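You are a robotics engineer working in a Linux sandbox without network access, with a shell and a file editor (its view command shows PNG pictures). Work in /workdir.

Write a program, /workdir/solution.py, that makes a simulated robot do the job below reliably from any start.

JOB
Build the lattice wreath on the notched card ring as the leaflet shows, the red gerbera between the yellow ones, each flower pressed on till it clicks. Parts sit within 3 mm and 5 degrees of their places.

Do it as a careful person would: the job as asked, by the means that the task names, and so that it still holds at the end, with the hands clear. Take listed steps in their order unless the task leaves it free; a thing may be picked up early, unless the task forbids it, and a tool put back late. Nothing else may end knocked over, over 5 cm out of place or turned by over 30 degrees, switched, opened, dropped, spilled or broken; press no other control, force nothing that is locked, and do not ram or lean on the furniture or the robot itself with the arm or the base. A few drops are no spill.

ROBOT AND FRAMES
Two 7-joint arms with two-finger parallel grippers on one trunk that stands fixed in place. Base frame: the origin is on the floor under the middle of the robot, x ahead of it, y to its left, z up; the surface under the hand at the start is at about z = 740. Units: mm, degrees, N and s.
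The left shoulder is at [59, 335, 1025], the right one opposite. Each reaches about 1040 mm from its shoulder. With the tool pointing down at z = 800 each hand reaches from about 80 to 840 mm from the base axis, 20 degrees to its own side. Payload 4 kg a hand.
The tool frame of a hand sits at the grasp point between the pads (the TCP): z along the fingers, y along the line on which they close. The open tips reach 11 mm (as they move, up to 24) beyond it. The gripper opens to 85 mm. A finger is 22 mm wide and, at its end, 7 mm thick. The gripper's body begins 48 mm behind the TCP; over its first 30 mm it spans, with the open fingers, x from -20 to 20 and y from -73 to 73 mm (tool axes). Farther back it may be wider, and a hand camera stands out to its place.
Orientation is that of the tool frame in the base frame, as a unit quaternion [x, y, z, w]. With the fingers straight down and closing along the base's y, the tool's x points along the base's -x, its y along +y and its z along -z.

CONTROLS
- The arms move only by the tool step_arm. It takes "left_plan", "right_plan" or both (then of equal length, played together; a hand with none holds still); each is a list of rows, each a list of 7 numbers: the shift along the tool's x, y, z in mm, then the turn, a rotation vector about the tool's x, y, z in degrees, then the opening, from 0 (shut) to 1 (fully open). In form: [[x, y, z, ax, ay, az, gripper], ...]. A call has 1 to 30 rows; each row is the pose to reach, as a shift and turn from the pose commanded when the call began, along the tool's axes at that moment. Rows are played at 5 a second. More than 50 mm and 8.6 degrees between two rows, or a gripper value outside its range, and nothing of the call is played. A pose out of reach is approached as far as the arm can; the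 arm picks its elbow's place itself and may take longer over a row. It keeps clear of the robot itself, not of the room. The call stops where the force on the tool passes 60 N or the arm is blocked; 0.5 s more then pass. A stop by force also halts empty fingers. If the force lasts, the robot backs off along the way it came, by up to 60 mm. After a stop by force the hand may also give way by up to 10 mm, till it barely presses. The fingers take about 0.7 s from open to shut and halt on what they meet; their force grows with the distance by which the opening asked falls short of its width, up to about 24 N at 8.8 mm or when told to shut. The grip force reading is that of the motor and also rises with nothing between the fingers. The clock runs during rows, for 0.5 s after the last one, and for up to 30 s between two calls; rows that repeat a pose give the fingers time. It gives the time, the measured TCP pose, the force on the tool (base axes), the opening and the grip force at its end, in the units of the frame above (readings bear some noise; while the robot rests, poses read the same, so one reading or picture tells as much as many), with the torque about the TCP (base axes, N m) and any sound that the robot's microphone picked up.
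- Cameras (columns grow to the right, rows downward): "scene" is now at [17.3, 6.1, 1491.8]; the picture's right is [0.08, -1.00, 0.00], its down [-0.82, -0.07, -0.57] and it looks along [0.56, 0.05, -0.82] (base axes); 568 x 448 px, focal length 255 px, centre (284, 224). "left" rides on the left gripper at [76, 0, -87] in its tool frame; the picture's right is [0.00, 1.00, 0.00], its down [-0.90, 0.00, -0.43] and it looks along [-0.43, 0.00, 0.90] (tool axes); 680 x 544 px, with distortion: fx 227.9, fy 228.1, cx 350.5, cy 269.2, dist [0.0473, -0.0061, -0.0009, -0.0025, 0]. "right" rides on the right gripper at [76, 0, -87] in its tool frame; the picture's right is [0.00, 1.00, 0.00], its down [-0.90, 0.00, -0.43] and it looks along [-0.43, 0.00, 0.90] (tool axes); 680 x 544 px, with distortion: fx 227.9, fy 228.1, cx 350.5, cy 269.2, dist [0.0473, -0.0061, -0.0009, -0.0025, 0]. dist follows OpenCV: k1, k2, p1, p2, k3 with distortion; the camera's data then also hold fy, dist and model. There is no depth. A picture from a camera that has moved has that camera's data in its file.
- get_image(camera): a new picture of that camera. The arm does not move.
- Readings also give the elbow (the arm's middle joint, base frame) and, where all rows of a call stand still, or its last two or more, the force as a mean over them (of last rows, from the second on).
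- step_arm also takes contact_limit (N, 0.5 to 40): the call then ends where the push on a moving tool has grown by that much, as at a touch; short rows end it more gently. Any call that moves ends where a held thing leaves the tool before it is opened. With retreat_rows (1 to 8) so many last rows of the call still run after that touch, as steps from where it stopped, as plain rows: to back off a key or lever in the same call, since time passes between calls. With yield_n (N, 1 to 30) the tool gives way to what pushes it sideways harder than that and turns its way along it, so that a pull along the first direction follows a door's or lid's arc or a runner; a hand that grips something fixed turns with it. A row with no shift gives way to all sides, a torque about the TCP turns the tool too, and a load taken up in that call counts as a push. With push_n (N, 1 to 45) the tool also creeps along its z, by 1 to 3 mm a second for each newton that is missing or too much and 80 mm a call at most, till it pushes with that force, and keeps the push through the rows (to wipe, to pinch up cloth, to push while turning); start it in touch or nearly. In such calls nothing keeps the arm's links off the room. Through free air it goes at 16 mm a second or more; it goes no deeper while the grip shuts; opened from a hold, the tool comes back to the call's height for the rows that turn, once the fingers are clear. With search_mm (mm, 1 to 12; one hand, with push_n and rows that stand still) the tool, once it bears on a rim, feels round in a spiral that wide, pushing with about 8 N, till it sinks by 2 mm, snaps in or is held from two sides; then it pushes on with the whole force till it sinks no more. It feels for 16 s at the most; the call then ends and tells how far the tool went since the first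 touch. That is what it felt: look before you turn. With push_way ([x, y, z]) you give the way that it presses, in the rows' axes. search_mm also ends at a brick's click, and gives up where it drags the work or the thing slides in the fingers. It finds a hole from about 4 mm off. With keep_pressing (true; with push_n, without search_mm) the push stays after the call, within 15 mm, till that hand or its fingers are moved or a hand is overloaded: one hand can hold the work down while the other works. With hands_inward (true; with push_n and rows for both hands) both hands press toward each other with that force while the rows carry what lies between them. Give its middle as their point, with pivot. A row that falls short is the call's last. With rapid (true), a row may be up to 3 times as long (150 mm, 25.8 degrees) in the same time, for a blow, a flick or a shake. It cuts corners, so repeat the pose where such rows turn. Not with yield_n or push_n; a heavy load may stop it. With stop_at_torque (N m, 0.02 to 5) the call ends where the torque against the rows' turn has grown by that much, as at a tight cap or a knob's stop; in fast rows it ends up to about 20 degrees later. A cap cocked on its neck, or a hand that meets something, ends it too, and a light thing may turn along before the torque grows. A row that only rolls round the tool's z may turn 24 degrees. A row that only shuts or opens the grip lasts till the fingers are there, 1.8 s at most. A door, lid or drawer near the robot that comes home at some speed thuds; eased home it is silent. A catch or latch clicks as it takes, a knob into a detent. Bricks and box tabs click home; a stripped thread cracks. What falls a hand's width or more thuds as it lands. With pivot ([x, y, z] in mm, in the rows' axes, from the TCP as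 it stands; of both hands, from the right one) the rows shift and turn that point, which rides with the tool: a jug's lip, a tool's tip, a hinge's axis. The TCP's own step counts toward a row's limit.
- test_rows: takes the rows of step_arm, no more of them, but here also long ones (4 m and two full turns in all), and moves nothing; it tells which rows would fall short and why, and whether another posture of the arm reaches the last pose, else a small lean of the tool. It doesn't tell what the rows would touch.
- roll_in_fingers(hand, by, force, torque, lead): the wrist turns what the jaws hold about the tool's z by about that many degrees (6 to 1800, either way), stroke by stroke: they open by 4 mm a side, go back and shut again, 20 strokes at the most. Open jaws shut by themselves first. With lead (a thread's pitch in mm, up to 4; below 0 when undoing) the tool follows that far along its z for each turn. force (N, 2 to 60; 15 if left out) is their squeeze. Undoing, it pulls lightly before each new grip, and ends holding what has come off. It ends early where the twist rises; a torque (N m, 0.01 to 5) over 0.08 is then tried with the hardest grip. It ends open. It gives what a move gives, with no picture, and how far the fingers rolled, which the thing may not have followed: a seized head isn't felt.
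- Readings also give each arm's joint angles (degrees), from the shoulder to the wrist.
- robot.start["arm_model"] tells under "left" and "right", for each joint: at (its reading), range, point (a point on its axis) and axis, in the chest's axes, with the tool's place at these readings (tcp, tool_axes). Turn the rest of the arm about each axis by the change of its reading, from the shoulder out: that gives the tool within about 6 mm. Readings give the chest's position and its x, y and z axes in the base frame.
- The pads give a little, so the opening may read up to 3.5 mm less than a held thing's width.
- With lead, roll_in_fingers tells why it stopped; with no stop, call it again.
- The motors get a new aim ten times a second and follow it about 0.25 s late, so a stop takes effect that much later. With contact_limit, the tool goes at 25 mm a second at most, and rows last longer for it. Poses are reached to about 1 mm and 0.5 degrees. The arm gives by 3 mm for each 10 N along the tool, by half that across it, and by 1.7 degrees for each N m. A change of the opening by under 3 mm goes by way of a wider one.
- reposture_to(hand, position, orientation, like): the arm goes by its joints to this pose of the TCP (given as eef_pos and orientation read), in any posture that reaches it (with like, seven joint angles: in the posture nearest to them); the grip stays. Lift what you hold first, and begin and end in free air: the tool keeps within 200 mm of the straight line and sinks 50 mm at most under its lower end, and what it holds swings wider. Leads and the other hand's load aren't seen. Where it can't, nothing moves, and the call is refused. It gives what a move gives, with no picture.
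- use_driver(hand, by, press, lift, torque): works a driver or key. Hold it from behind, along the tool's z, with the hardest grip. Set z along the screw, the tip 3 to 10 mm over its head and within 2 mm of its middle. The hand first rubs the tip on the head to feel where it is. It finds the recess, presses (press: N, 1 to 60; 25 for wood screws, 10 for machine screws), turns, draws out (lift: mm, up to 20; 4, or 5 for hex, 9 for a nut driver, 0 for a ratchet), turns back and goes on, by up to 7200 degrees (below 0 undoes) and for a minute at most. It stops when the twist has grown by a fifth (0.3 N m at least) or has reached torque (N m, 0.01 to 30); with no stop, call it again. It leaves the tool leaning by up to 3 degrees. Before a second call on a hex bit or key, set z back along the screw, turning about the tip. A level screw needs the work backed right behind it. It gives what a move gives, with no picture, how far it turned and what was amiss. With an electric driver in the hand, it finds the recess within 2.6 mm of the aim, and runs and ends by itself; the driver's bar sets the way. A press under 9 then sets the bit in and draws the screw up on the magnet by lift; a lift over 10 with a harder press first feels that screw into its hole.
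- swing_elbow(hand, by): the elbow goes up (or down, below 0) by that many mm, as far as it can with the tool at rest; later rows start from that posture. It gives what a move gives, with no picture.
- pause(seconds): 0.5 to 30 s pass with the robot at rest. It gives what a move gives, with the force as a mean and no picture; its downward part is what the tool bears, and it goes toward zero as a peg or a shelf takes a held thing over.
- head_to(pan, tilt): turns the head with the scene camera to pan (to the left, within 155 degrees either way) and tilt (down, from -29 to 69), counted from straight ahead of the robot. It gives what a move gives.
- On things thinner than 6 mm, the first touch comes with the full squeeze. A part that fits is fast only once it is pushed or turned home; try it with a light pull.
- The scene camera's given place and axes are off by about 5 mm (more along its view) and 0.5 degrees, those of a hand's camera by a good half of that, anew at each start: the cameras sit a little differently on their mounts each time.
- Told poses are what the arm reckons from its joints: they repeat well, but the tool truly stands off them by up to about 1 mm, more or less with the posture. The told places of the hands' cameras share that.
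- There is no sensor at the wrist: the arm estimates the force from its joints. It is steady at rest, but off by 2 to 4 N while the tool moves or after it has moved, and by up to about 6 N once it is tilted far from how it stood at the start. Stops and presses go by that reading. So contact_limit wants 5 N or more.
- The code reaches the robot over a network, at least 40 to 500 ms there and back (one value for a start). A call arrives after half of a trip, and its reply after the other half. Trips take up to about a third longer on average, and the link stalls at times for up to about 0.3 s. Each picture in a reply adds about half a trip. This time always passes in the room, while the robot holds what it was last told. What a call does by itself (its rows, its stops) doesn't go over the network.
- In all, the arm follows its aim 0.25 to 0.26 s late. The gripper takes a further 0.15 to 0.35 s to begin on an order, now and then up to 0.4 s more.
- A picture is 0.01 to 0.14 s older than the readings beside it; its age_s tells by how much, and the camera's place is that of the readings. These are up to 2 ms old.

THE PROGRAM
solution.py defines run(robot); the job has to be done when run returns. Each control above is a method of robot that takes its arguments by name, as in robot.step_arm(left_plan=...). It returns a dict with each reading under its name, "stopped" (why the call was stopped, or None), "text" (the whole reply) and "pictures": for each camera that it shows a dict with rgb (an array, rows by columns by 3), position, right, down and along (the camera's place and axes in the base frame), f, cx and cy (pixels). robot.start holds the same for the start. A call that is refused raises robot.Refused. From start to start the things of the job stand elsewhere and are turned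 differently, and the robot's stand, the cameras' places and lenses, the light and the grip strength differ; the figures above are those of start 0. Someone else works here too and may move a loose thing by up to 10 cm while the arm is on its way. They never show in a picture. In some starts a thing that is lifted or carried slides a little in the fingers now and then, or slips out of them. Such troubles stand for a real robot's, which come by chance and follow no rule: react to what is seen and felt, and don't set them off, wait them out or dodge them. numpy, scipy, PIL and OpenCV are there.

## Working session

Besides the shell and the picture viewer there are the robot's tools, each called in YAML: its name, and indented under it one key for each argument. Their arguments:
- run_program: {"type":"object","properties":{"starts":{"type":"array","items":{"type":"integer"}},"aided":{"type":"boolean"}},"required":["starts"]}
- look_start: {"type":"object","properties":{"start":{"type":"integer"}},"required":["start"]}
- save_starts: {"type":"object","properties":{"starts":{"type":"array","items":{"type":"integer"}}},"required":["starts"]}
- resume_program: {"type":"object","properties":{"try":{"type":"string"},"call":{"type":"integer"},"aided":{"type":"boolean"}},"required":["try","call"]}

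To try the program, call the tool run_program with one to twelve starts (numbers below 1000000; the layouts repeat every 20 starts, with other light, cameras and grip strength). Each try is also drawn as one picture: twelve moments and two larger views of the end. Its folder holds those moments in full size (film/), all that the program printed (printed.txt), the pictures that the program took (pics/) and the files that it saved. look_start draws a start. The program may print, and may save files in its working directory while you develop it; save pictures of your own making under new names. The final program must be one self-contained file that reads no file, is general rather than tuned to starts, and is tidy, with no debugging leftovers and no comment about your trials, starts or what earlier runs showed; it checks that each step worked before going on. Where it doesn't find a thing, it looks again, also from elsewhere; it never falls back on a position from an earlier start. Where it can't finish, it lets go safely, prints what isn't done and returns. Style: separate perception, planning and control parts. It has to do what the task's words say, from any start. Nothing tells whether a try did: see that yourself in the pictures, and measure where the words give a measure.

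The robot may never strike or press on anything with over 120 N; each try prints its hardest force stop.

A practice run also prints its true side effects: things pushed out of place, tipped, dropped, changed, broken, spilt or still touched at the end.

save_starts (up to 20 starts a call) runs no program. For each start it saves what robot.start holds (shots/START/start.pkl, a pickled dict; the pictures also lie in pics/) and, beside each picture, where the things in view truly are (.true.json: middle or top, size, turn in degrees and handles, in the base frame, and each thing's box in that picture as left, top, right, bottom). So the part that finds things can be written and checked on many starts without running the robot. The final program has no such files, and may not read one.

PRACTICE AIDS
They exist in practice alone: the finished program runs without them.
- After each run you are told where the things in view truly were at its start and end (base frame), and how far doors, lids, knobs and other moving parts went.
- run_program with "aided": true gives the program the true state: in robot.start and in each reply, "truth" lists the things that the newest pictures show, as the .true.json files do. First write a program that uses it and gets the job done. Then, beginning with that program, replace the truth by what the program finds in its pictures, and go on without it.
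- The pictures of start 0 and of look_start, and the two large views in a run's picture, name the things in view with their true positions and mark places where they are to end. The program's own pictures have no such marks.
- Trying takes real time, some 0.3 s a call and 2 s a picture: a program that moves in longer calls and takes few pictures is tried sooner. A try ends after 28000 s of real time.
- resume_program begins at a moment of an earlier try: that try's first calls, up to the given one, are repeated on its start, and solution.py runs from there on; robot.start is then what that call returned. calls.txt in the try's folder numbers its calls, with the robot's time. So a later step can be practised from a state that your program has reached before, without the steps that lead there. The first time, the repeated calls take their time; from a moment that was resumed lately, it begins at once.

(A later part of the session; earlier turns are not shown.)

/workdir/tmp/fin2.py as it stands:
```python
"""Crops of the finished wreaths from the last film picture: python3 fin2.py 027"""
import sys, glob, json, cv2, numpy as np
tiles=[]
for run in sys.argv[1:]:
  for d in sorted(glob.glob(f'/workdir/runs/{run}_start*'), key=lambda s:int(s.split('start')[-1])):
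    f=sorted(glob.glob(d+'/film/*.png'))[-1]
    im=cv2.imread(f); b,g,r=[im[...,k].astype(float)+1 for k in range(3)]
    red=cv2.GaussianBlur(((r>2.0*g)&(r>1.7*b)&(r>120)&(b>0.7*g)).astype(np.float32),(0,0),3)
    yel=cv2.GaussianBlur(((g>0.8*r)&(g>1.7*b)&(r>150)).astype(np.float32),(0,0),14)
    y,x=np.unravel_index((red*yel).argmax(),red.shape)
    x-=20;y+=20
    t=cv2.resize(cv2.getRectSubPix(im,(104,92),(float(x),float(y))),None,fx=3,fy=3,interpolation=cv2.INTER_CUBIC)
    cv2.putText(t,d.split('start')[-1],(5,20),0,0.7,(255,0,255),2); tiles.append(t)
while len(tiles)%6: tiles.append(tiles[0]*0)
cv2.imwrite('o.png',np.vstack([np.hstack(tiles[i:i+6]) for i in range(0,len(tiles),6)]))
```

run_program:
  starts: [2016,2017,2018,2019,2020,2021,2022,2023,2024,2025]

```text
start 2016: the program ran to its end; ended at 796 s after 464 calls; force stops 0; side effects: none; picture: runs/036_start2016/film.png
truly, at the start (base frame, mm): notched card ring middle [447.0, 50.0, 766.0], turned -90.0 degrees; long lattice stick middle [421.0, -134.0, 757.0], turned -2.0 degrees; long lattice stick middle [420.0, -161.0, 757.0], turned -2.0 degrees; long lattice stick middle [419.0, -188.0, 757.0], turned -2.0 degrees; short lattice stick middle [416.0, -296.0, 757.0], turned -2.0 degrees; short lattice stick middle [657.0, -299.0, 743.0], turned 90.0 degrees; long lattice stick middle [419.0, -215.0, 757.0], turned -2.0 degrees; long lattice stick middle [418.0, -242.0, 757.0], turned -2.0 degrees; long lattice stick middle [417.0, -269.0, 757.0], turned -2.0 degrees; short lattice stick middle [488.0, -485.0, 743.0], turned 8.0 degrees; short lattice stick middle [414.0, -377.0, 757.0], turned -2.0 degrees; bronze plait middle [447.0, 375.0, 747.0], turned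 -90.0 degrees; fern sprig middle [658.0, 173.0, 744.0], turned -118.0 degrees; fern sprig middle [666.0, 6.0, 744.0], turned -49.0 degrees; fern sprig middle [597.0, -187.0, 744.0], turned -83.0 degrees; fern sprig middle [728.0, -228.0, 744.0], turned -166.0 degrees
truly, at the end (base frame, mm): notched card ring middle [454.0, 47.0, 766.0], turned -89.0 degrees; long lattice stick middle [455.0, 46.0, 748.0], turned 91.0 degrees; long lattice stick middle [492.0, 47.0, 748.0], turned 91.0 degrees; long lattice stick middle [416.0, 46.0, 748.0], turned 91.0 degrees; short lattice stick middle [378.0, 46.0, 748.0], turned 91.0 degrees; short lattice stick middle [530.0, 47.0, 748.0], turned 91.0 degrees; long lattice stick middle [455.0, 47.0, 755.0], turned 1.0 degrees; long lattice stick middle [455.0, 9.0, 755.0], turned 1.0 degrees; long lattice stick middle [454.0, 85.0, 755.0], turned 1.0 degrees; short lattice stick middle [456.0, -29.0, 755.0], turned 1.0 degrees; short lattice stick middle [454.0, 123.0, 755.0], turned 1.0 degrees; bronze plait middle [455.0, 47.0, 767.0], turned -89.0 degrees; fern sprig middle [429.0, -80.0, 778.0], turned 178.0 degrees; fern sprig middle [582.0, 76.0, 778.0], turned 92.0 degrees; fern sprig middle [440.0, 176.0, 778.0], turned 17.0 degrees; fern sprig middle [324.0, 59.0, 778.0], turned -106.0 degrees
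Trouble with the plait: it slipped out of the fingers
Trouble with the plait: it slipped out of the fingers
Trouble with a fern: it slipped out of the fingers
Trouble with a red flower: the fingers closed to 0 mm, not 55
The wreath is built.

start 2017: the program ran to its end; ended at 669 s after 407 calls; force stops 0; side effects: none; picture: runs/036_start2017/film.png
truly, at the start (base frame, mm): notched card ring middle [497.0, 50.0, 766.0], turned -90.0 degrees; long lattice stick middle [488.0, -144.0, 757.0], turned 0.0 degrees; long lattice stick middle [488.0, -170.0, 757.0], turned 0.0 degrees; long lattice stick middle [488.0, -197.0, 757.0], turned 0.0 degrees; short lattice stick middle [569.0, -492.0, 743.0], turned -17.0 degrees; short lattice stick middle [488.0, -332.0, 757.0], turned 0.0 degrees; long lattice stick middle [488.0, -224.0, 757.0], turned 0.0 degrees; long lattice stick middle [488.0, -251.0, 757.0], turned 0.0 degrees; long lattice stick middle [488.0, -278.0, 757.0], turned 0.0 degrees; short lattice stick middle [737.0, -357.0, 746.0], turned -76.0 degrees; short lattice stick middle [488.0, -386.0, 757.0], turned 0.0 degrees; bronze plait middle [497.0, 375.0, 747.0], turned -90.0 degrees; fern sprig middle [730.0, 143.0, 744.0], turned -104.0 degrees; fern sprig middle [731.0, -99.0, 744.0], turned -44.0 degrees; fern sprig middle [732.0, -261.0, 744.0], turned -90.0 degrees; fern sprig middle [651.0, -274.0, 744.0], turned -83.0 degrees
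truly, at the end (base frame, mm): notched card ring middle [499.0, 51.0, 766.0], turned -89.0 degrees; long lattice stick middle [499.0, 51.0, 748.0], turned 91.0 degrees; long lattice stick middle [537.0, 51.0, 748.0], turned -89.0 degrees; long lattice stick middle [461.0, 50.0, 748.0], turned 91.0 degrees; short lattice stick middle [498.0, 127.0, 755.0], turned 1.0 degrees; short lattice stick middle [575.0, 51.0, 748.0], turned -89.0 degrees; long lattice stick middle [499.0, 50.0, 755.0], turned 1.0 degrees; long lattice stick middle [499.0, 13.0, 755.0], turned 1.0 degrees; long lattice stick middle [499.0, 88.0, 755.0], turned 1.0 degrees; short lattice stick middle [501.0, -26.0, 755.0], turned -179.0 degrees; short lattice stick middle [423.0, 50.0, 748.0], turned 91.0 degrees; bronze plait middle [499.0, 51.0, 767.0], turned -89.0 degrees; fern sprig middle [369.0, 62.0, 778.0], turned -106.0 degrees; fern sprig middle [484.0, 180.0, 778.0], turned 18.0 degrees; fern sprig middle [473.0, -77.0, 778.0], turned 179.0 degrees; fern sprig middle [625.0, 80.0, 778.0], turned 93.0 degrees
The wreath is built.

start 2018: the program ran to its end; ended at 653 s after 398 calls; force stops 0; side effects: none; picture: runs/036_start2018/film.png
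truly, at the start (base frame, mm): notched card ring middle [497.0, 0.0, 766.0], turned -90.0 degrees; long lattice stick middle [474.0, -184.0, 757.0], turned -3.0 degrees; long lattice stick middle [473.0, -211.0, 757.0], turned -3.0 degrees; long lattice stick middle [471.0, -238.0, 757.0], turned -3.0 degrees; short lattice stick middle [466.0, -346.0, 757.0], turned -3.0 degrees; short lattice stick middle [772.0, -336.0, 747.0], turned 26.0 degrees; long lattice stick middle [470.0, -265.0, 757.0], turned -3.0 degrees; long lattice stick middle [469.0, -292.0, 757.0], turned -3.0 degrees; long lattice stick middle [467.0, -319.0, 757.0], turned -3.0 degrees; short lattice stick middle [488.0, -520.0, 743.0], turned 174.0 degrees; short lattice stick middle [462.0, -427.0, 757.0], turned -3.0 degrees; bronze plait middle [479.0, 351.0, 747.0], turned -92.0 degrees; fern sprig middle [705.0, 169.0, 744.0], turned -82.0 degrees; fern sprig middle [717.0, -20.0, 744.0], turned -66.0 degrees; fern sprig middle [716.0, -191.0, 744.0], turned -177.0 degrees; fern sprig middle [775.0, -326.0, 744.0], turned 80.0 degrees
truly, at the end (base frame, mm): notched card ring middle [489.0, 10.0, 766.0], turned -90.0 degrees; long lattice stick middle [489.0, 10.0, 748.0], turned 90.0 degrees; long lattice stick middle [528.0, 11.0, 748.0], turned 90.0 degrees; long lattice stick middle [451.0, 10.0, 748.0], turned 90.0 degrees; short lattice stick middle [565.0, 10.0, 748.0], turned 90.0 degrees; short lattice stick middle [489.0, 86.0, 755.0], turned -180.0 degrees; long lattice stick middle [489.0, 10.0, 755.0], turned 0.0 degrees; long lattice stick middle [489.0, -28.0, 755.0], turned 0.0 degrees; long lattice stick middle [489.0, 48.0, 755.0], turned 0.0 degrees; short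 lattice stick middle [490.0, -66.0, 755.0], turned -180.0 degrees; short lattice stick middle [413.0, 9.0, 748.0], turned 90.0 degrees; bronze plait middle [489.0, 10.0, 767.0], turned -90.0 degrees; fern sprig middle [360.0, 22.0, 778.0], turned -106.0 degrees; fern sprig middle [476.0, 140.0, 778.0], turned 17.0 degrees; fern sprig middle [463.0, -117.0, 778.0], turned 179.0 degrees; fern sprig middle [617.0, 37.0, 778.0], turned 92.0 degrees
The wreath is built.

start 2019: the program ran to its end; ended at 788 s after 412 calls; force stops 0; side effects: none; picture: runs/036_start2019/film.png
truly, at the start (base frame, mm): notched card ring middle [447.0, -50.0, 766.0], turned -90.0 degrees; long lattice stick middle [424.0, -234.0, 757.0], turned -4.0 degrees; long lattice stick middle [422.0, -260.0, 757.0], turned -4.0 degrees; long lattice stick middle [420.0, -287.0, 757.0], turned -4.0 degrees; short lattice stick middle [393.0, -598.0, 743.0], turned 11.0 degrees; short lattice stick middle [708.0, -404.0, 747.0], turned -49.0 degrees; long lattice stick middle [418.0, -314.0, 757.0], turned -4.0 degrees; long lattice stick middle [416.0, -341.0, 757.0], turned -4.0 degrees; long lattice stick middle [415.0, -368.0, 757.0], turned -4.0 degrees; short lattice stick middle [409.0, -449.0, 757.0], turned -4.0 degrees; short lattice stick middle [407.0, -476.0, 757.0], turned -4.0 degrees; bronze plait middle [434.0, 281.0, 747.0], turned -88.0 degrees; fern sprig middle [650.0, 283.0, 744.0], turned 57.0 degrees; fern sprig middle [674.0, -127.0, 744.0], turned -128.0 degrees; fern sprig middle [589.0, -268.0, 744.0], turned -69.0 degrees; fern sprig middle [727.0, -373.0, 744.0], turned 33.0 degrees
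truly, at the end (base frame, mm): notched card ring middle [444.0, -46.0, 766.0], turned -89.0 degrees; long lattice stick middle [444.0, -46.0, 748.0], turned 91.0 degrees; long lattice stick middle [482.0, -45.0, 748.0], turned 91.0 degrees; long lattice stick middle [406.0, -46.0, 748.0], turned 91.0 degrees; short lattice stick middle [368.0, -47.0, 748.0], turned 91.0 degrees; short lattice stick middle [521.0, -45.0, 748.0], turned -89.0 degrees; long lattice stick middle [444.0, -46.0, 755.0], turned 1.0 degrees; long lattice stick middle [444.0, -84.0, 755.0], turned 1.0 degrees; long lattice stick middle [444.0, -8.0, 755.0], turned 1.0 degrees; short lattice stick middle [446.0, -121.0, 755.0], turned 1.0 degrees; short lattice stick middle [443.0, 30.0, 755.0], turned 1.0 degrees; bronze plait middle [444.0, -45.0, 767.0], turned -89.0 degrees; fern sprig middle [314.0, -35.0, 778.0], turned -105.0 degrees; fern sprig middle [419.0, -173.0, 778.0], turned 179.0 degrees; fern sprig middle [429.0, 84.0, 778.0], turned 17.0 degrees; fern sprig middle [570.0, -17.0, 778.0], turned 93.0 degrees
The wreath is built.

start 2020: the program ran to its end; ended at 938 s after 460 calls; force stops 0; side effects: none; picture: runs/036_start2020/film.png
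truly, at the start (base frame, mm): notched card ring middle [397.0, 50.0, 766.0], turned -90.0 degrees; long lattice stick middle [365.0, -127.0, 757.0], turned 1.0 degrees; long lattice stick middle [366.0, -154.0, 757.0], turned 1.0 degrees; long lattice stick middle [367.0, -181.0, 757.0], turned 1.0 degrees; short lattice stick middle [369.0, -289.0, 757.0], turned 1.0 degrees; short lattice stick middle [635.0, -183.0, 743.0], turned 111.0 degrees; long lattice stick middle [367.0, -208.0, 757.0], turned 1.0 degrees; long lattice stick middle [368.0, -235.0, 757.0], turned 1.0 degrees; long lattice stick middle [368.0, -262.0, 757.0], turned 1.0 degrees; short lattice stick middle [370.0, -343.0, 757.0], turned 1.0 degrees; short lattice stick middle [441.0, -473.0, 743.0], turned 166.0 degrees; bronze plait middle [405.0, 377.0, 747.0], turned -89.0 degrees; fern sprig middle [601.0, 145.0, 744.0], turned 90.0 degrees; fern sprig middle [669.0, -1.0, 744.0], turned -87.0 degrees; fern sprig middle [597.0, -142.0, 749.0], turned -169.0 degrees; fern sprig middle [637.0, -280.0, 744.0], turned 153.0 degrees
truly, at the end (base frame, mm): notched card ring middle [397.0, 50.0, 766.0], turned -89.0 degrees; long lattice stick middle [398.0, 51.0, 748.0], turned 91.0 degrees; long lattice stick middle [436.0, 52.0, 748.0], turned 91.0 degrees; long lattice stick middle [360.0, 50.0, 748.0], turned 91.0 degrees; short lattice stick middle [474.0, 52.0, 748.0], turned 91.0 degrees; short lattice stick middle [396.0, 126.0, 755.0], turned -179.0 degrees; long lattice stick middle [398.0, 51.0, 755.0], turned -179.0 degrees; long lattice stick middle [397.0, 13.0, 755.0], turned -179.0 degrees; long lattice stick middle [396.0, 88.0, 755.0], turned -179.0 degrees; short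 lattice stick middle [400.0, -26.0, 755.0], turned 1.0 degrees; short lattice stick middle [322.0, 49.0, 748.0], turned -89.0 degrees; bronze plait middle [397.0, 50.0, 767.0], turned -89.0 degrees; fern sprig middle [268.0, 61.0, 778.0], turned -105.0 degrees; fern sprig middle [524.0, 80.0, 778.0], turned 93.0 degrees; fern sprig middle [373.0, -77.0, 778.0], turned 180.0 degrees; fern sprig middle [382.0, 179.0, 778.0], turned 17.0 degrees
Trouble with a short stick: it slipped out of the fingers
Trouble with a white flower: the fingers closed to 0 mm, not 44
The wreath is built.

start 2021: the program ran to its end; ended at 633 s after 411 calls; force stops 0; side effects: none; picture: runs/036_start2021/film.png
truly, at the start (base frame, mm): notched card ring middle [447.0, -18.0, 766.0], turned -90.0 degrees; long lattice stick middle [428.0, -227.0, 757.0], turned -5.0 degrees; long lattice stick middle [426.0, -254.0, 757.0], turned -5.0 degrees; long lattice stick middle [423.0, -281.0, 757.0], turned -5.0 degrees; short lattice stick middle [413.0, -389.0, 757.0], turned -5.0 degrees; short lattice stick middle [411.0, -415.0, 757.0], turned -5.0 degrees; long lattice stick middle [421.0, -308.0, 757.0], turned -5.0 degrees; long lattice stick middle [418.0, -335.0, 757.0], turned -5.0 degrees; long lattice stick middle [416.0, -362.0, 757.0], turned -5.0 degrees; short lattice stick middle [702.0, -292.0, 743.0], turned -155.0 degrees; short lattice stick middle [623.0, -503.0, 743.0], turned 178.0 degrees; bronze plait middle [428.0, 344.0, 747.0], turned -88.0 degrees; fern sprig middle [651.0, 113.0, 744.0], turned -106.0 degrees; fern sprig middle [651.0, -38.0, 744.0], turned -71.0 degrees; fern sprig middle [720.0, -315.0, 744.0], turned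 26.0 degrees; fern sprig middle [630.0, -435.0, 744.0], turned -14.0 degrees
truly, at the end (base frame, mm): notched card ring middle [447.0, -24.0, 766.0], turned -89.0 degrees; long lattice stick middle [447.0, -24.0, 748.0], turned 91.0 degrees; long lattice stick middle [485.0, -23.0, 748.0], turned 91.0 degrees; long lattice stick middle [409.0, -24.0, 748.0], turned 91.0 degrees; short lattice stick middle [371.0, -26.0, 748.0], turned 91.0 degrees; short lattice stick middle [448.0, -100.0, 755.0], turned 1.0 degrees; long lattice stick middle [447.0, -24.0, 755.0], turned 1.0 degrees; long lattice stick middle [448.0, -62.0, 755.0], turned 1.0 degrees; long lattice stick middle [446.0, 14.0, 755.0], turned 1.0 degrees; short lattice stick middle [523.0, -23.0, 748.0], turned -89.0 degrees; short lattice stick middle [446.0, 52.0, 755.0], turned -179.0 degrees; bronze plait middle [448.0, -24.0, 767.0], turned -89.0 degrees; fern sprig middle [317.0, -13.0, 778.0], turned -106.0 degrees; fern sprig middle [421.0, -152.0, 778.0], turned 179.0 degrees; fern sprig middle [432.0, 104.0, 778.0], turned 17.0 degrees; fern sprig middle [574.0, 5.0, 778.0], turned 93.0 degrees
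Trouble with a fern: the fingers closed to 0 mm, not 16
Trouble with a fern: it slipped out of the fingers
The wreath is built.

start 2022: the program ran to its end; ended at 769 s after 422 calls; force stops 0; side effects: none; picture: runs/036_start2022/film.png
truly, at the start (base frame, mm): notched card ring middle [497.0, 100.0, 766.0], turned -90.0 degrees; long lattice stick middle [479.0, -86.0, 757.0], turned 0.0 degrees; long lattice stick middle [479.0, -113.0, 757.0], turned 0.0 degrees; long lattice stick middle [478.0, -140.0, 757.0], turned 0.0 degrees; short lattice stick middle [478.0, -248.0, 757.0], turned 0.0 degrees; short lattice stick middle [478.0, -275.0, 757.0], turned 0.0 degrees; long lattice stick middle [478.0, -167.0, 757.0], turned 0.0 degrees; long lattice stick middle [478.0, -194.0, 757.0], turned 0.0 degrees; long lattice stick middle [478.0, -221.0, 757.0], turned 0.0 degrees; short lattice stick middle [442.0, -412.0, 743.0], turned -7.0 degrees; short lattice stick middle [815.0, -236.0, 747.0], turned -163.0 degrees; bronze plait middle [484.0, 438.0, 747.0], turned -89.0 degrees; fern sprig middle [689.0, 219.0, 744.0], turned 100.0 degrees; fern sprig middle [718.0, 26.0, 744.0], turned 110.0 degrees; fern sprig middle [701.0, -113.0, 744.0], turned -160.0 degrees; fern sprig middle [753.0, -256.0, 744.0], turned 175.0 degrees
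truly, at the end (base frame, mm): notched card ring middle [496.0, 97.0, 766.0], turned -89.0 degrees; long lattice stick middle [496.0, 97.0, 748.0], turned -89.0 degrees; long lattice stick middle [534.0, 97.0, 748.0], turned -89.0 degrees; long lattice stick middle [457.0, 96.0, 748.0], turned 91.0 degrees; short lattice stick middle [571.0, 98.0, 748.0], turned -89.0 degrees; short lattice stick middle [420.0, 97.0, 748.0], turned 91.0 degrees; long lattice stick middle [495.0, 97.0, 755.0], turned 1.0 degrees; long lattice stick middle [496.0, 59.0, 755.0], turned 1.0 degrees; long lattice stick middle [495.0, 135.0, 755.0], turned -179.0 degrees; short lattice stick middle [497.0, 21.0, 755.0], turned 1.0 degrees; short lattice stick middle [494.0, 173.0, 755.0], turned -179.0 degrees; bronze plait middle [496.0, 96.0, 767.0], turned -89.0 degrees; fern sprig middle [621.0, 126.0, 778.0], turned 93.0 degrees; fern sprig middle [480.0, 225.0, 778.0], turned 16.0 degrees; fern sprig middle [366.0, 108.0, 778.0], turned -105.0 degrees; fern sprig middle [471.0, -31.0, 778.0], turned -179.0 degrees
Trouble with a fern: it slipped out of the fingers
The wreath is built.

start 2023: the program ran to its end; ended at 774 s after 431 calls; force stops 0; side effects: none; picture: runs/036_start2023/film.png
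truly, at the start (base frame, mm): notched card ring middle [486.0, -2.0, 766.0], turned -89.0 degrees; long lattice stick middle [466.0, -184.0, 757.0], turned 1.0 degrees; long lattice stick middle [467.0, -211.0, 757.0], turned 1.0 degrees; long lattice stick middle [467.0, -238.0, 757.0], turned 1.0 degrees; short lattice stick middle [470.0, -346.0, 757.0], turned 1.0 degrees; short lattice stick middle [529.0, -511.0, 743.0], turned 9.0 degrees; long lattice stick middle [468.0, -265.0, 757.0], turned 1.0 degrees; long lattice stick middle [469.0, -292.0, 757.0], turned 1.0 degrees; long lattice stick middle [469.0, -319.0, 757.0], turned 1.0 degrees; short lattice stick middle [706.0, -378.0, 743.0], turned -90.0 degrees; short lattice stick middle [472.0, -427.0, 757.0], turned 1.0 degrees; bronze plait middle [487.0, 345.0, 747.0], turned -87.0 degrees; fern sprig middle [704.0, 138.0, 744.0], turned -86.0 degrees; fern sprig middle [700.0, -19.0, 744.0], turned -94.0 degrees; fern sprig middle [708.0, -159.0, 744.0], turned -120.0 degrees; fern sprig middle [741.0, -339.0, 748.0], turned 32.0 degrees
truly, at the end (base frame, mm): notched card ring middle [490.0, -3.0, 766.0], turned -90.0 degrees; long lattice stick middle [489.0, -2.0, 748.0], turned 90.0 degrees; long lattice stick middle [528.0, -2.0, 748.0], turned 90.0 degrees; long lattice stick middle [451.0, -3.0, 748.0], turned 90.0 degrees; short lattice stick middle [565.0, -2.0, 748.0], turned 90.0 degrees; short lattice stick middle [490.0, -79.0, 755.0], turned 0.0 degrees; long lattice stick middle [490.0, -3.0, 755.0], turned 0.0 degrees; long lattice stick middle [490.0, -41.0, 755.0], turned 0.0 degrees; long lattice stick middle [490.0, 35.0, 755.0], turned 0.0 degrees; short lattice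 stick middle [489.0, 74.0, 755.0], turned -180.0 degrees; short lattice stick middle [413.0, -3.0, 748.0], turned 90.0 degrees; bronze plait middle [490.0, -2.0, 767.0], turned -90.0 degrees; fern sprig middle [360.0, 10.0, 778.0], turned -106.0 degrees; fern sprig middle [463.0, -129.0, 778.0], turned 178.0 degrees; fern sprig middle [476.0, 127.0, 778.0], turned 17.0 degrees; fern sprig middle [617.0, 26.0, 778.0], turned 92.0 degrees
Trouble with a short stick: the fingers closed to 0 mm, not 7
The wreath is built.

start 2024: the program ran to its end; ended at 639 s after 309 calls; force stops 0; side effects: none; picture: runs/036_start2024/film.png
truly, at the start (base frame, mm): notched card ring middle [379.0, -57.0, 766.0], turned -88.0 degrees; long lattice stick middle [379.0, -241.0, 757.0], turned 1.0 degrees; long lattice stick middle [380.0, -268.0, 757.0], turned 1.0 degrees; long lattice stick middle [380.0, -295.0, 757.0], turned 1.0 degrees; short lattice stick middle [381.0, -403.0, 757.0], turned 1.0 degrees; short lattice stick middle [385.0, -580.0, 743.0], turned -19.0 degrees; long lattice stick middle [380.0, -322.0, 757.0], turned 1.0 degrees; long lattice stick middle [380.0, -349.0, 757.0], turned 1.0 degrees; long lattice stick middle [381.0, -376.0, 757.0], turned 1.0 degrees; short lattice stick middle [381.0, -457.0, 757.0], turned 1.0 degrees; short lattice stick middle [602.0, -401.0, 746.0], turned 82.0 degrees; bronze plait middle [395.0, 298.0, 747.0], turned -89.0 degrees; fern sprig middle [579.0, -11.0, 744.0], turned -99.0 degrees; fern sprig middle [649.0, -21.0, 744.0], turned 85.0 degrees; fern sprig middle [601.0, -174.0, 744.0], turned 40.0 degrees; fern sprig middle [577.0, -495.0, 744.0], turned 102.0 degrees
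truly, at the end (base frame, mm): notched card ring middle [383.0, -57.0, 766.0], turned -89.0 degrees; long lattice stick middle [383.0, -57.0, 748.0], turned 91.0 degrees; long lattice stick middle [421.0, -56.0, 748.0], turned 91.0 degrees; long lattice stick middle [346.0, -58.0, 748.0], turned 91.0 degrees; short lattice stick middle [382.0, -406.0, 757.0], turned 1.0 degrees; short lattice stick middle [385.0, -580.0, 743.0], turned -19.0 degrees; long lattice stick middle [380.0, -325.0, 757.0], turned 1.0 degrees; long lattice stick middle [381.0, -352.0, 757.0], turned 1.0 degrees; long lattice stick middle [381.0, -379.0, 757.0], turned 1.0 degrees; short lattice stick middle [384.0, -460.0, 757.0], turned 1.0 degrees; short lattice stick middle [460.0, -65.0, 756.0], turned 91.0 degrees; bronze plait middle [395.0, 298.0, 747.0], turned -89.0 degrees; fern sprig middle [579.0, -11.0, 744.0], turned -99.0 degrees; fern sprig middle [649.0, -21.0, 744.0], turned 85.0 degrees; fern sprig middle [601.0, -174.0, 744.0], turned 40.0 degrees; fern sprig middle [577.0, -495.0, 744.0], turned 102.0 degrees
Trouble with a short stick: it slipped out of the fingers
Trouble with a short stick: its end doesn't show
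Trouble with a short stick: its end doesn't show
Trouble with a short stick: its end doesn't show
Trouble with a short stick: its end doesn't show
Trouble with a short stick: its end doesn't show
Trouble with a short stick: its end doesn't show
Trouble with a short stick: its end doesn't show
Trouble with a short stick: its end doesn't show
Trouble with a short stick: its end doesn't show
Trouble with a short stick: its end doesn't show
Trouble with a short stick: its end doesn't show
Stopped: a short stick failed 12 times. Not done: sticks (7), plait (1), ferns (4), flowers (5).

start 2025: the program ran to its end; ended at 655 s after 406 calls; force stops 0; side effects: none; picture: runs/036_start2025/film.png
truly, at the start (base frame, mm): notched card ring middle [434.0, 18.0, 766.0], turned -92.0 degrees; long lattice stick middle [441.0, -176.0, 757.0], turned -8.0 degrees; long lattice stick middle [437.0, -203.0, 757.0], turned -8.0 degrees; long lattice stick middle [433.0, -229.0, 757.0], turned -8.0 degrees; short lattice stick middle [419.0, -336.0, 757.0], turned -8.0 degrees; short lattice stick middle [415.0, -363.0, 757.0], turned -8.0 degrees; long lattice stick middle [430.0, -256.0, 757.0], turned -8.0 degrees; long lattice stick middle [426.0, -283.0, 757.0], turned -8.0 degrees; long lattice stick middle [423.0, -310.0, 757.0], turned -8.0 degrees; short lattice stick middle [649.0, -356.0, 747.0], turned 99.0 degrees; short lattice stick middle [383.0, -486.0, 746.0], turned 38.0 degrees; bronze plait middle [460.0, 378.0, 747.0], turned -91.0 degrees; fern sprig middle [653.0, 189.0, 744.0], turned -95.0 degrees; fern sprig middle [630.0, 8.0, 744.0], turned -84.0 degrees; fern sprig middle [735.0, -264.0, 744.0], turned -77.0 degrees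; fern sprig middle [636.0, -343.0, 744.0], turned 177.0 degrees
truly, at the end (base frame, mm): notched card ring middle [435.0, 14.0, 766.0], turned -92.0 degrees; long lattice stick middle [435.0, 14.0, 748.0], turned 88.0 degrees; long lattice stick middle [473.0, 12.0, 748.0], turned 88.0 degrees; long lattice stick middle [397.0, 15.0, 748.0], turned 88.0 degrees; short lattice stick middle [511.0, 11.0, 748.0], turned 88.0 degrees; short lattice stick middle [359.0, 16.0, 748.0], turned 88.0 degrees; long lattice stick middle [435.0, 13.0, 755.0], turned -2.0 degrees; long lattice stick middle [433.0, -25.0, 755.0], turned -2.0 degrees; long lattice stick middle [436.0, 51.0, 755.0], turned -2.0 degrees; short lattice stick middle [432.0, -63.0, 755.0], turned 178.0 degrees; short lattice stick middle [438.0, 89.0, 755.0], turned 178.0 degrees; bronze plait middle [435.0, 13.0, 767.0], turned -92.0 degrees; fern sprig middle [563.0, 36.0, 778.0], turned 90.0 degrees; fern sprig middle [307.0, 31.0, 778.0], turned -109.0 degrees; fern sprig middle [426.0, 143.0, 778.0], turned 14.0 degrees; fern sprig middle [403.0, -112.0, 778.0], turned 176.0 degrees
Trouble with a fern: the fingers closed to 0 mm, not 16
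The wreath is built.
```

```bash
cd /workdir/tmp; python3 fin2.py 036
```

```text
(no output)
```

View /workdir/tmp/o.png

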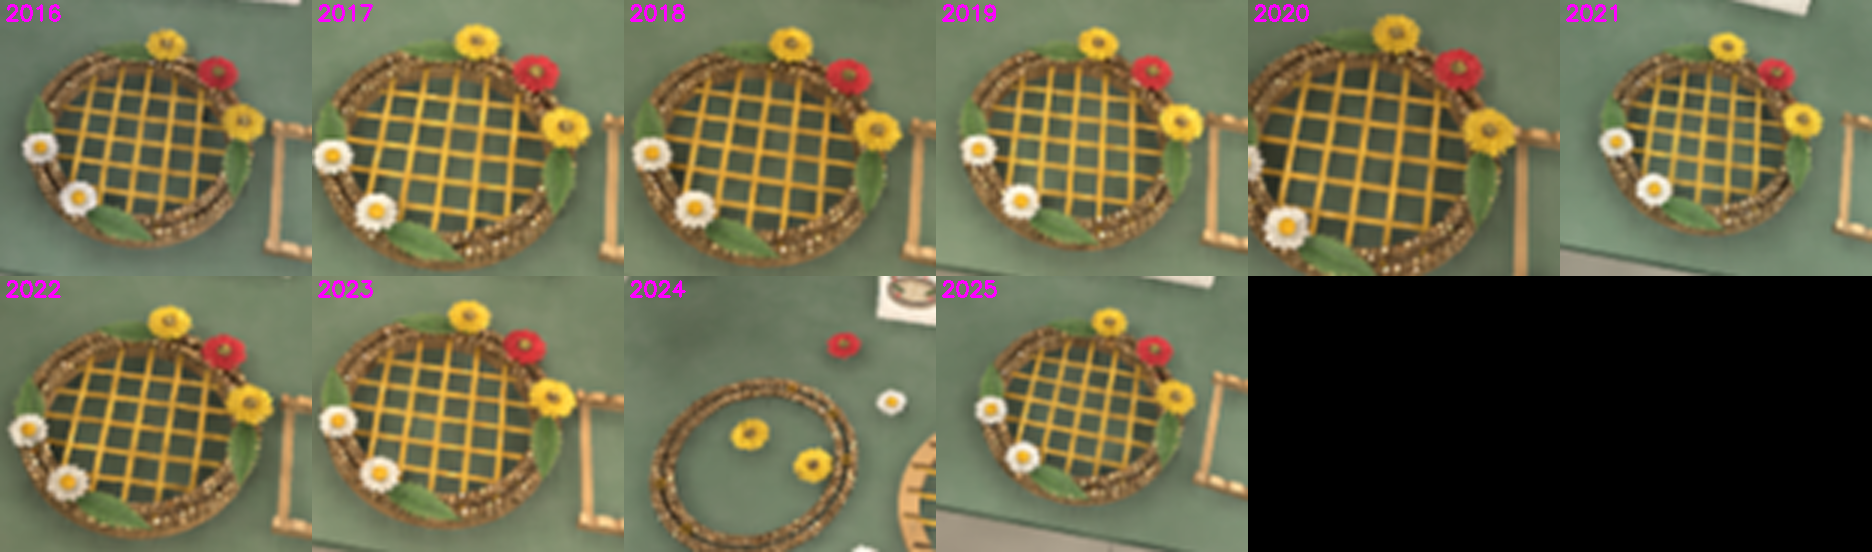

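```bash
cd /workdir; ls runs/036_start2024 runs/036_start2024/pics | head -120; cat runs/036_start2024/printed.txt
```

```text
runs/036_start2024:
calls.txt
film
film.png
pics
printed.txt
solution.py

runs/036_start2024/pics:
000_left.json
000_left.png
000_right.json
000_right.png
000_scene.json
000_scene.png
007_scene.json
007_scene.png
009_scene.json
009_scene.png
011_left.json
011_left.png
016_left.json
016_left.png
019_left.json
019_left.png
022_left.json
022_left.png
024_left.json
024_left.png
027_left.json
027_left.png
031_right.json
031_right.png
036_right.json
036_right.png
039_right.json
039_right.png
042_right.json
042_right.png
044_right.json
044_right.png
048_right.json
048_right.png
051_right.json
051_right.png
055_left.json
055_left.png
057_left.json
057_left.png
065_left.json
065_left.png
073_left.json
073_left.png
075_left.json
075_left.png
078_left.json
078_left.png
085_left.json
085_left.png
092_left.json
092_left.png
095_left.json
095_left.png
097_left.json
097_left.png
105_left.json
105_left.png
112_left.json
112_left.png
115_right.json
115_right.png
117_right.json
117_right.png
124_right.json
124_right.png
128_right.json
128_right.png
130_right.json
130_right.png
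132_right.json
132_right.png
140_right.json
140_right.png
144_right.json
144_right.png
151_right.json
151_right.png
153_right.json
153_right.png
156_right.json
156_right.png
162_right.json
162_right.png
169_right.json
169_right.png
172_right.json
172_right.png
174_right.json
174_right.png
181_right.json
181_right.png
185_right.json
185_right.png
192_right.json
192_right.png
194_right.json
194_right.png
196_right.json
196_right.png
203_right.json
203_right.png
207_right.json
207_right.png
214_right.json
214_right.png
216_right.json
216_right.png
218_right.json
218_right.png
225_right.json
Trouble with a short stick: it slipped out of the fingers
Trouble with a short stick: its end doesn't show
Trouble with a short stick: its end doesn't show
Trouble with a short stick: its end doesn't show
Trouble with a short stick: its end doesn't show
Trouble with a short stick: its end doesn't show
Trouble with a short stick: its end doesn't show
Trouble with a short stick: its end doesn't show
Trouble with a short stick: its end doesn't show
Trouble with a short stick: its end doesn't show
Trouble with a short stick: its end doesn't show
Trouble with a short stick: its end doesn't show
Stopped: a short stick failed 12 times. Not done: sticks (7), plait (1), ferns (4), flowers (5).
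```

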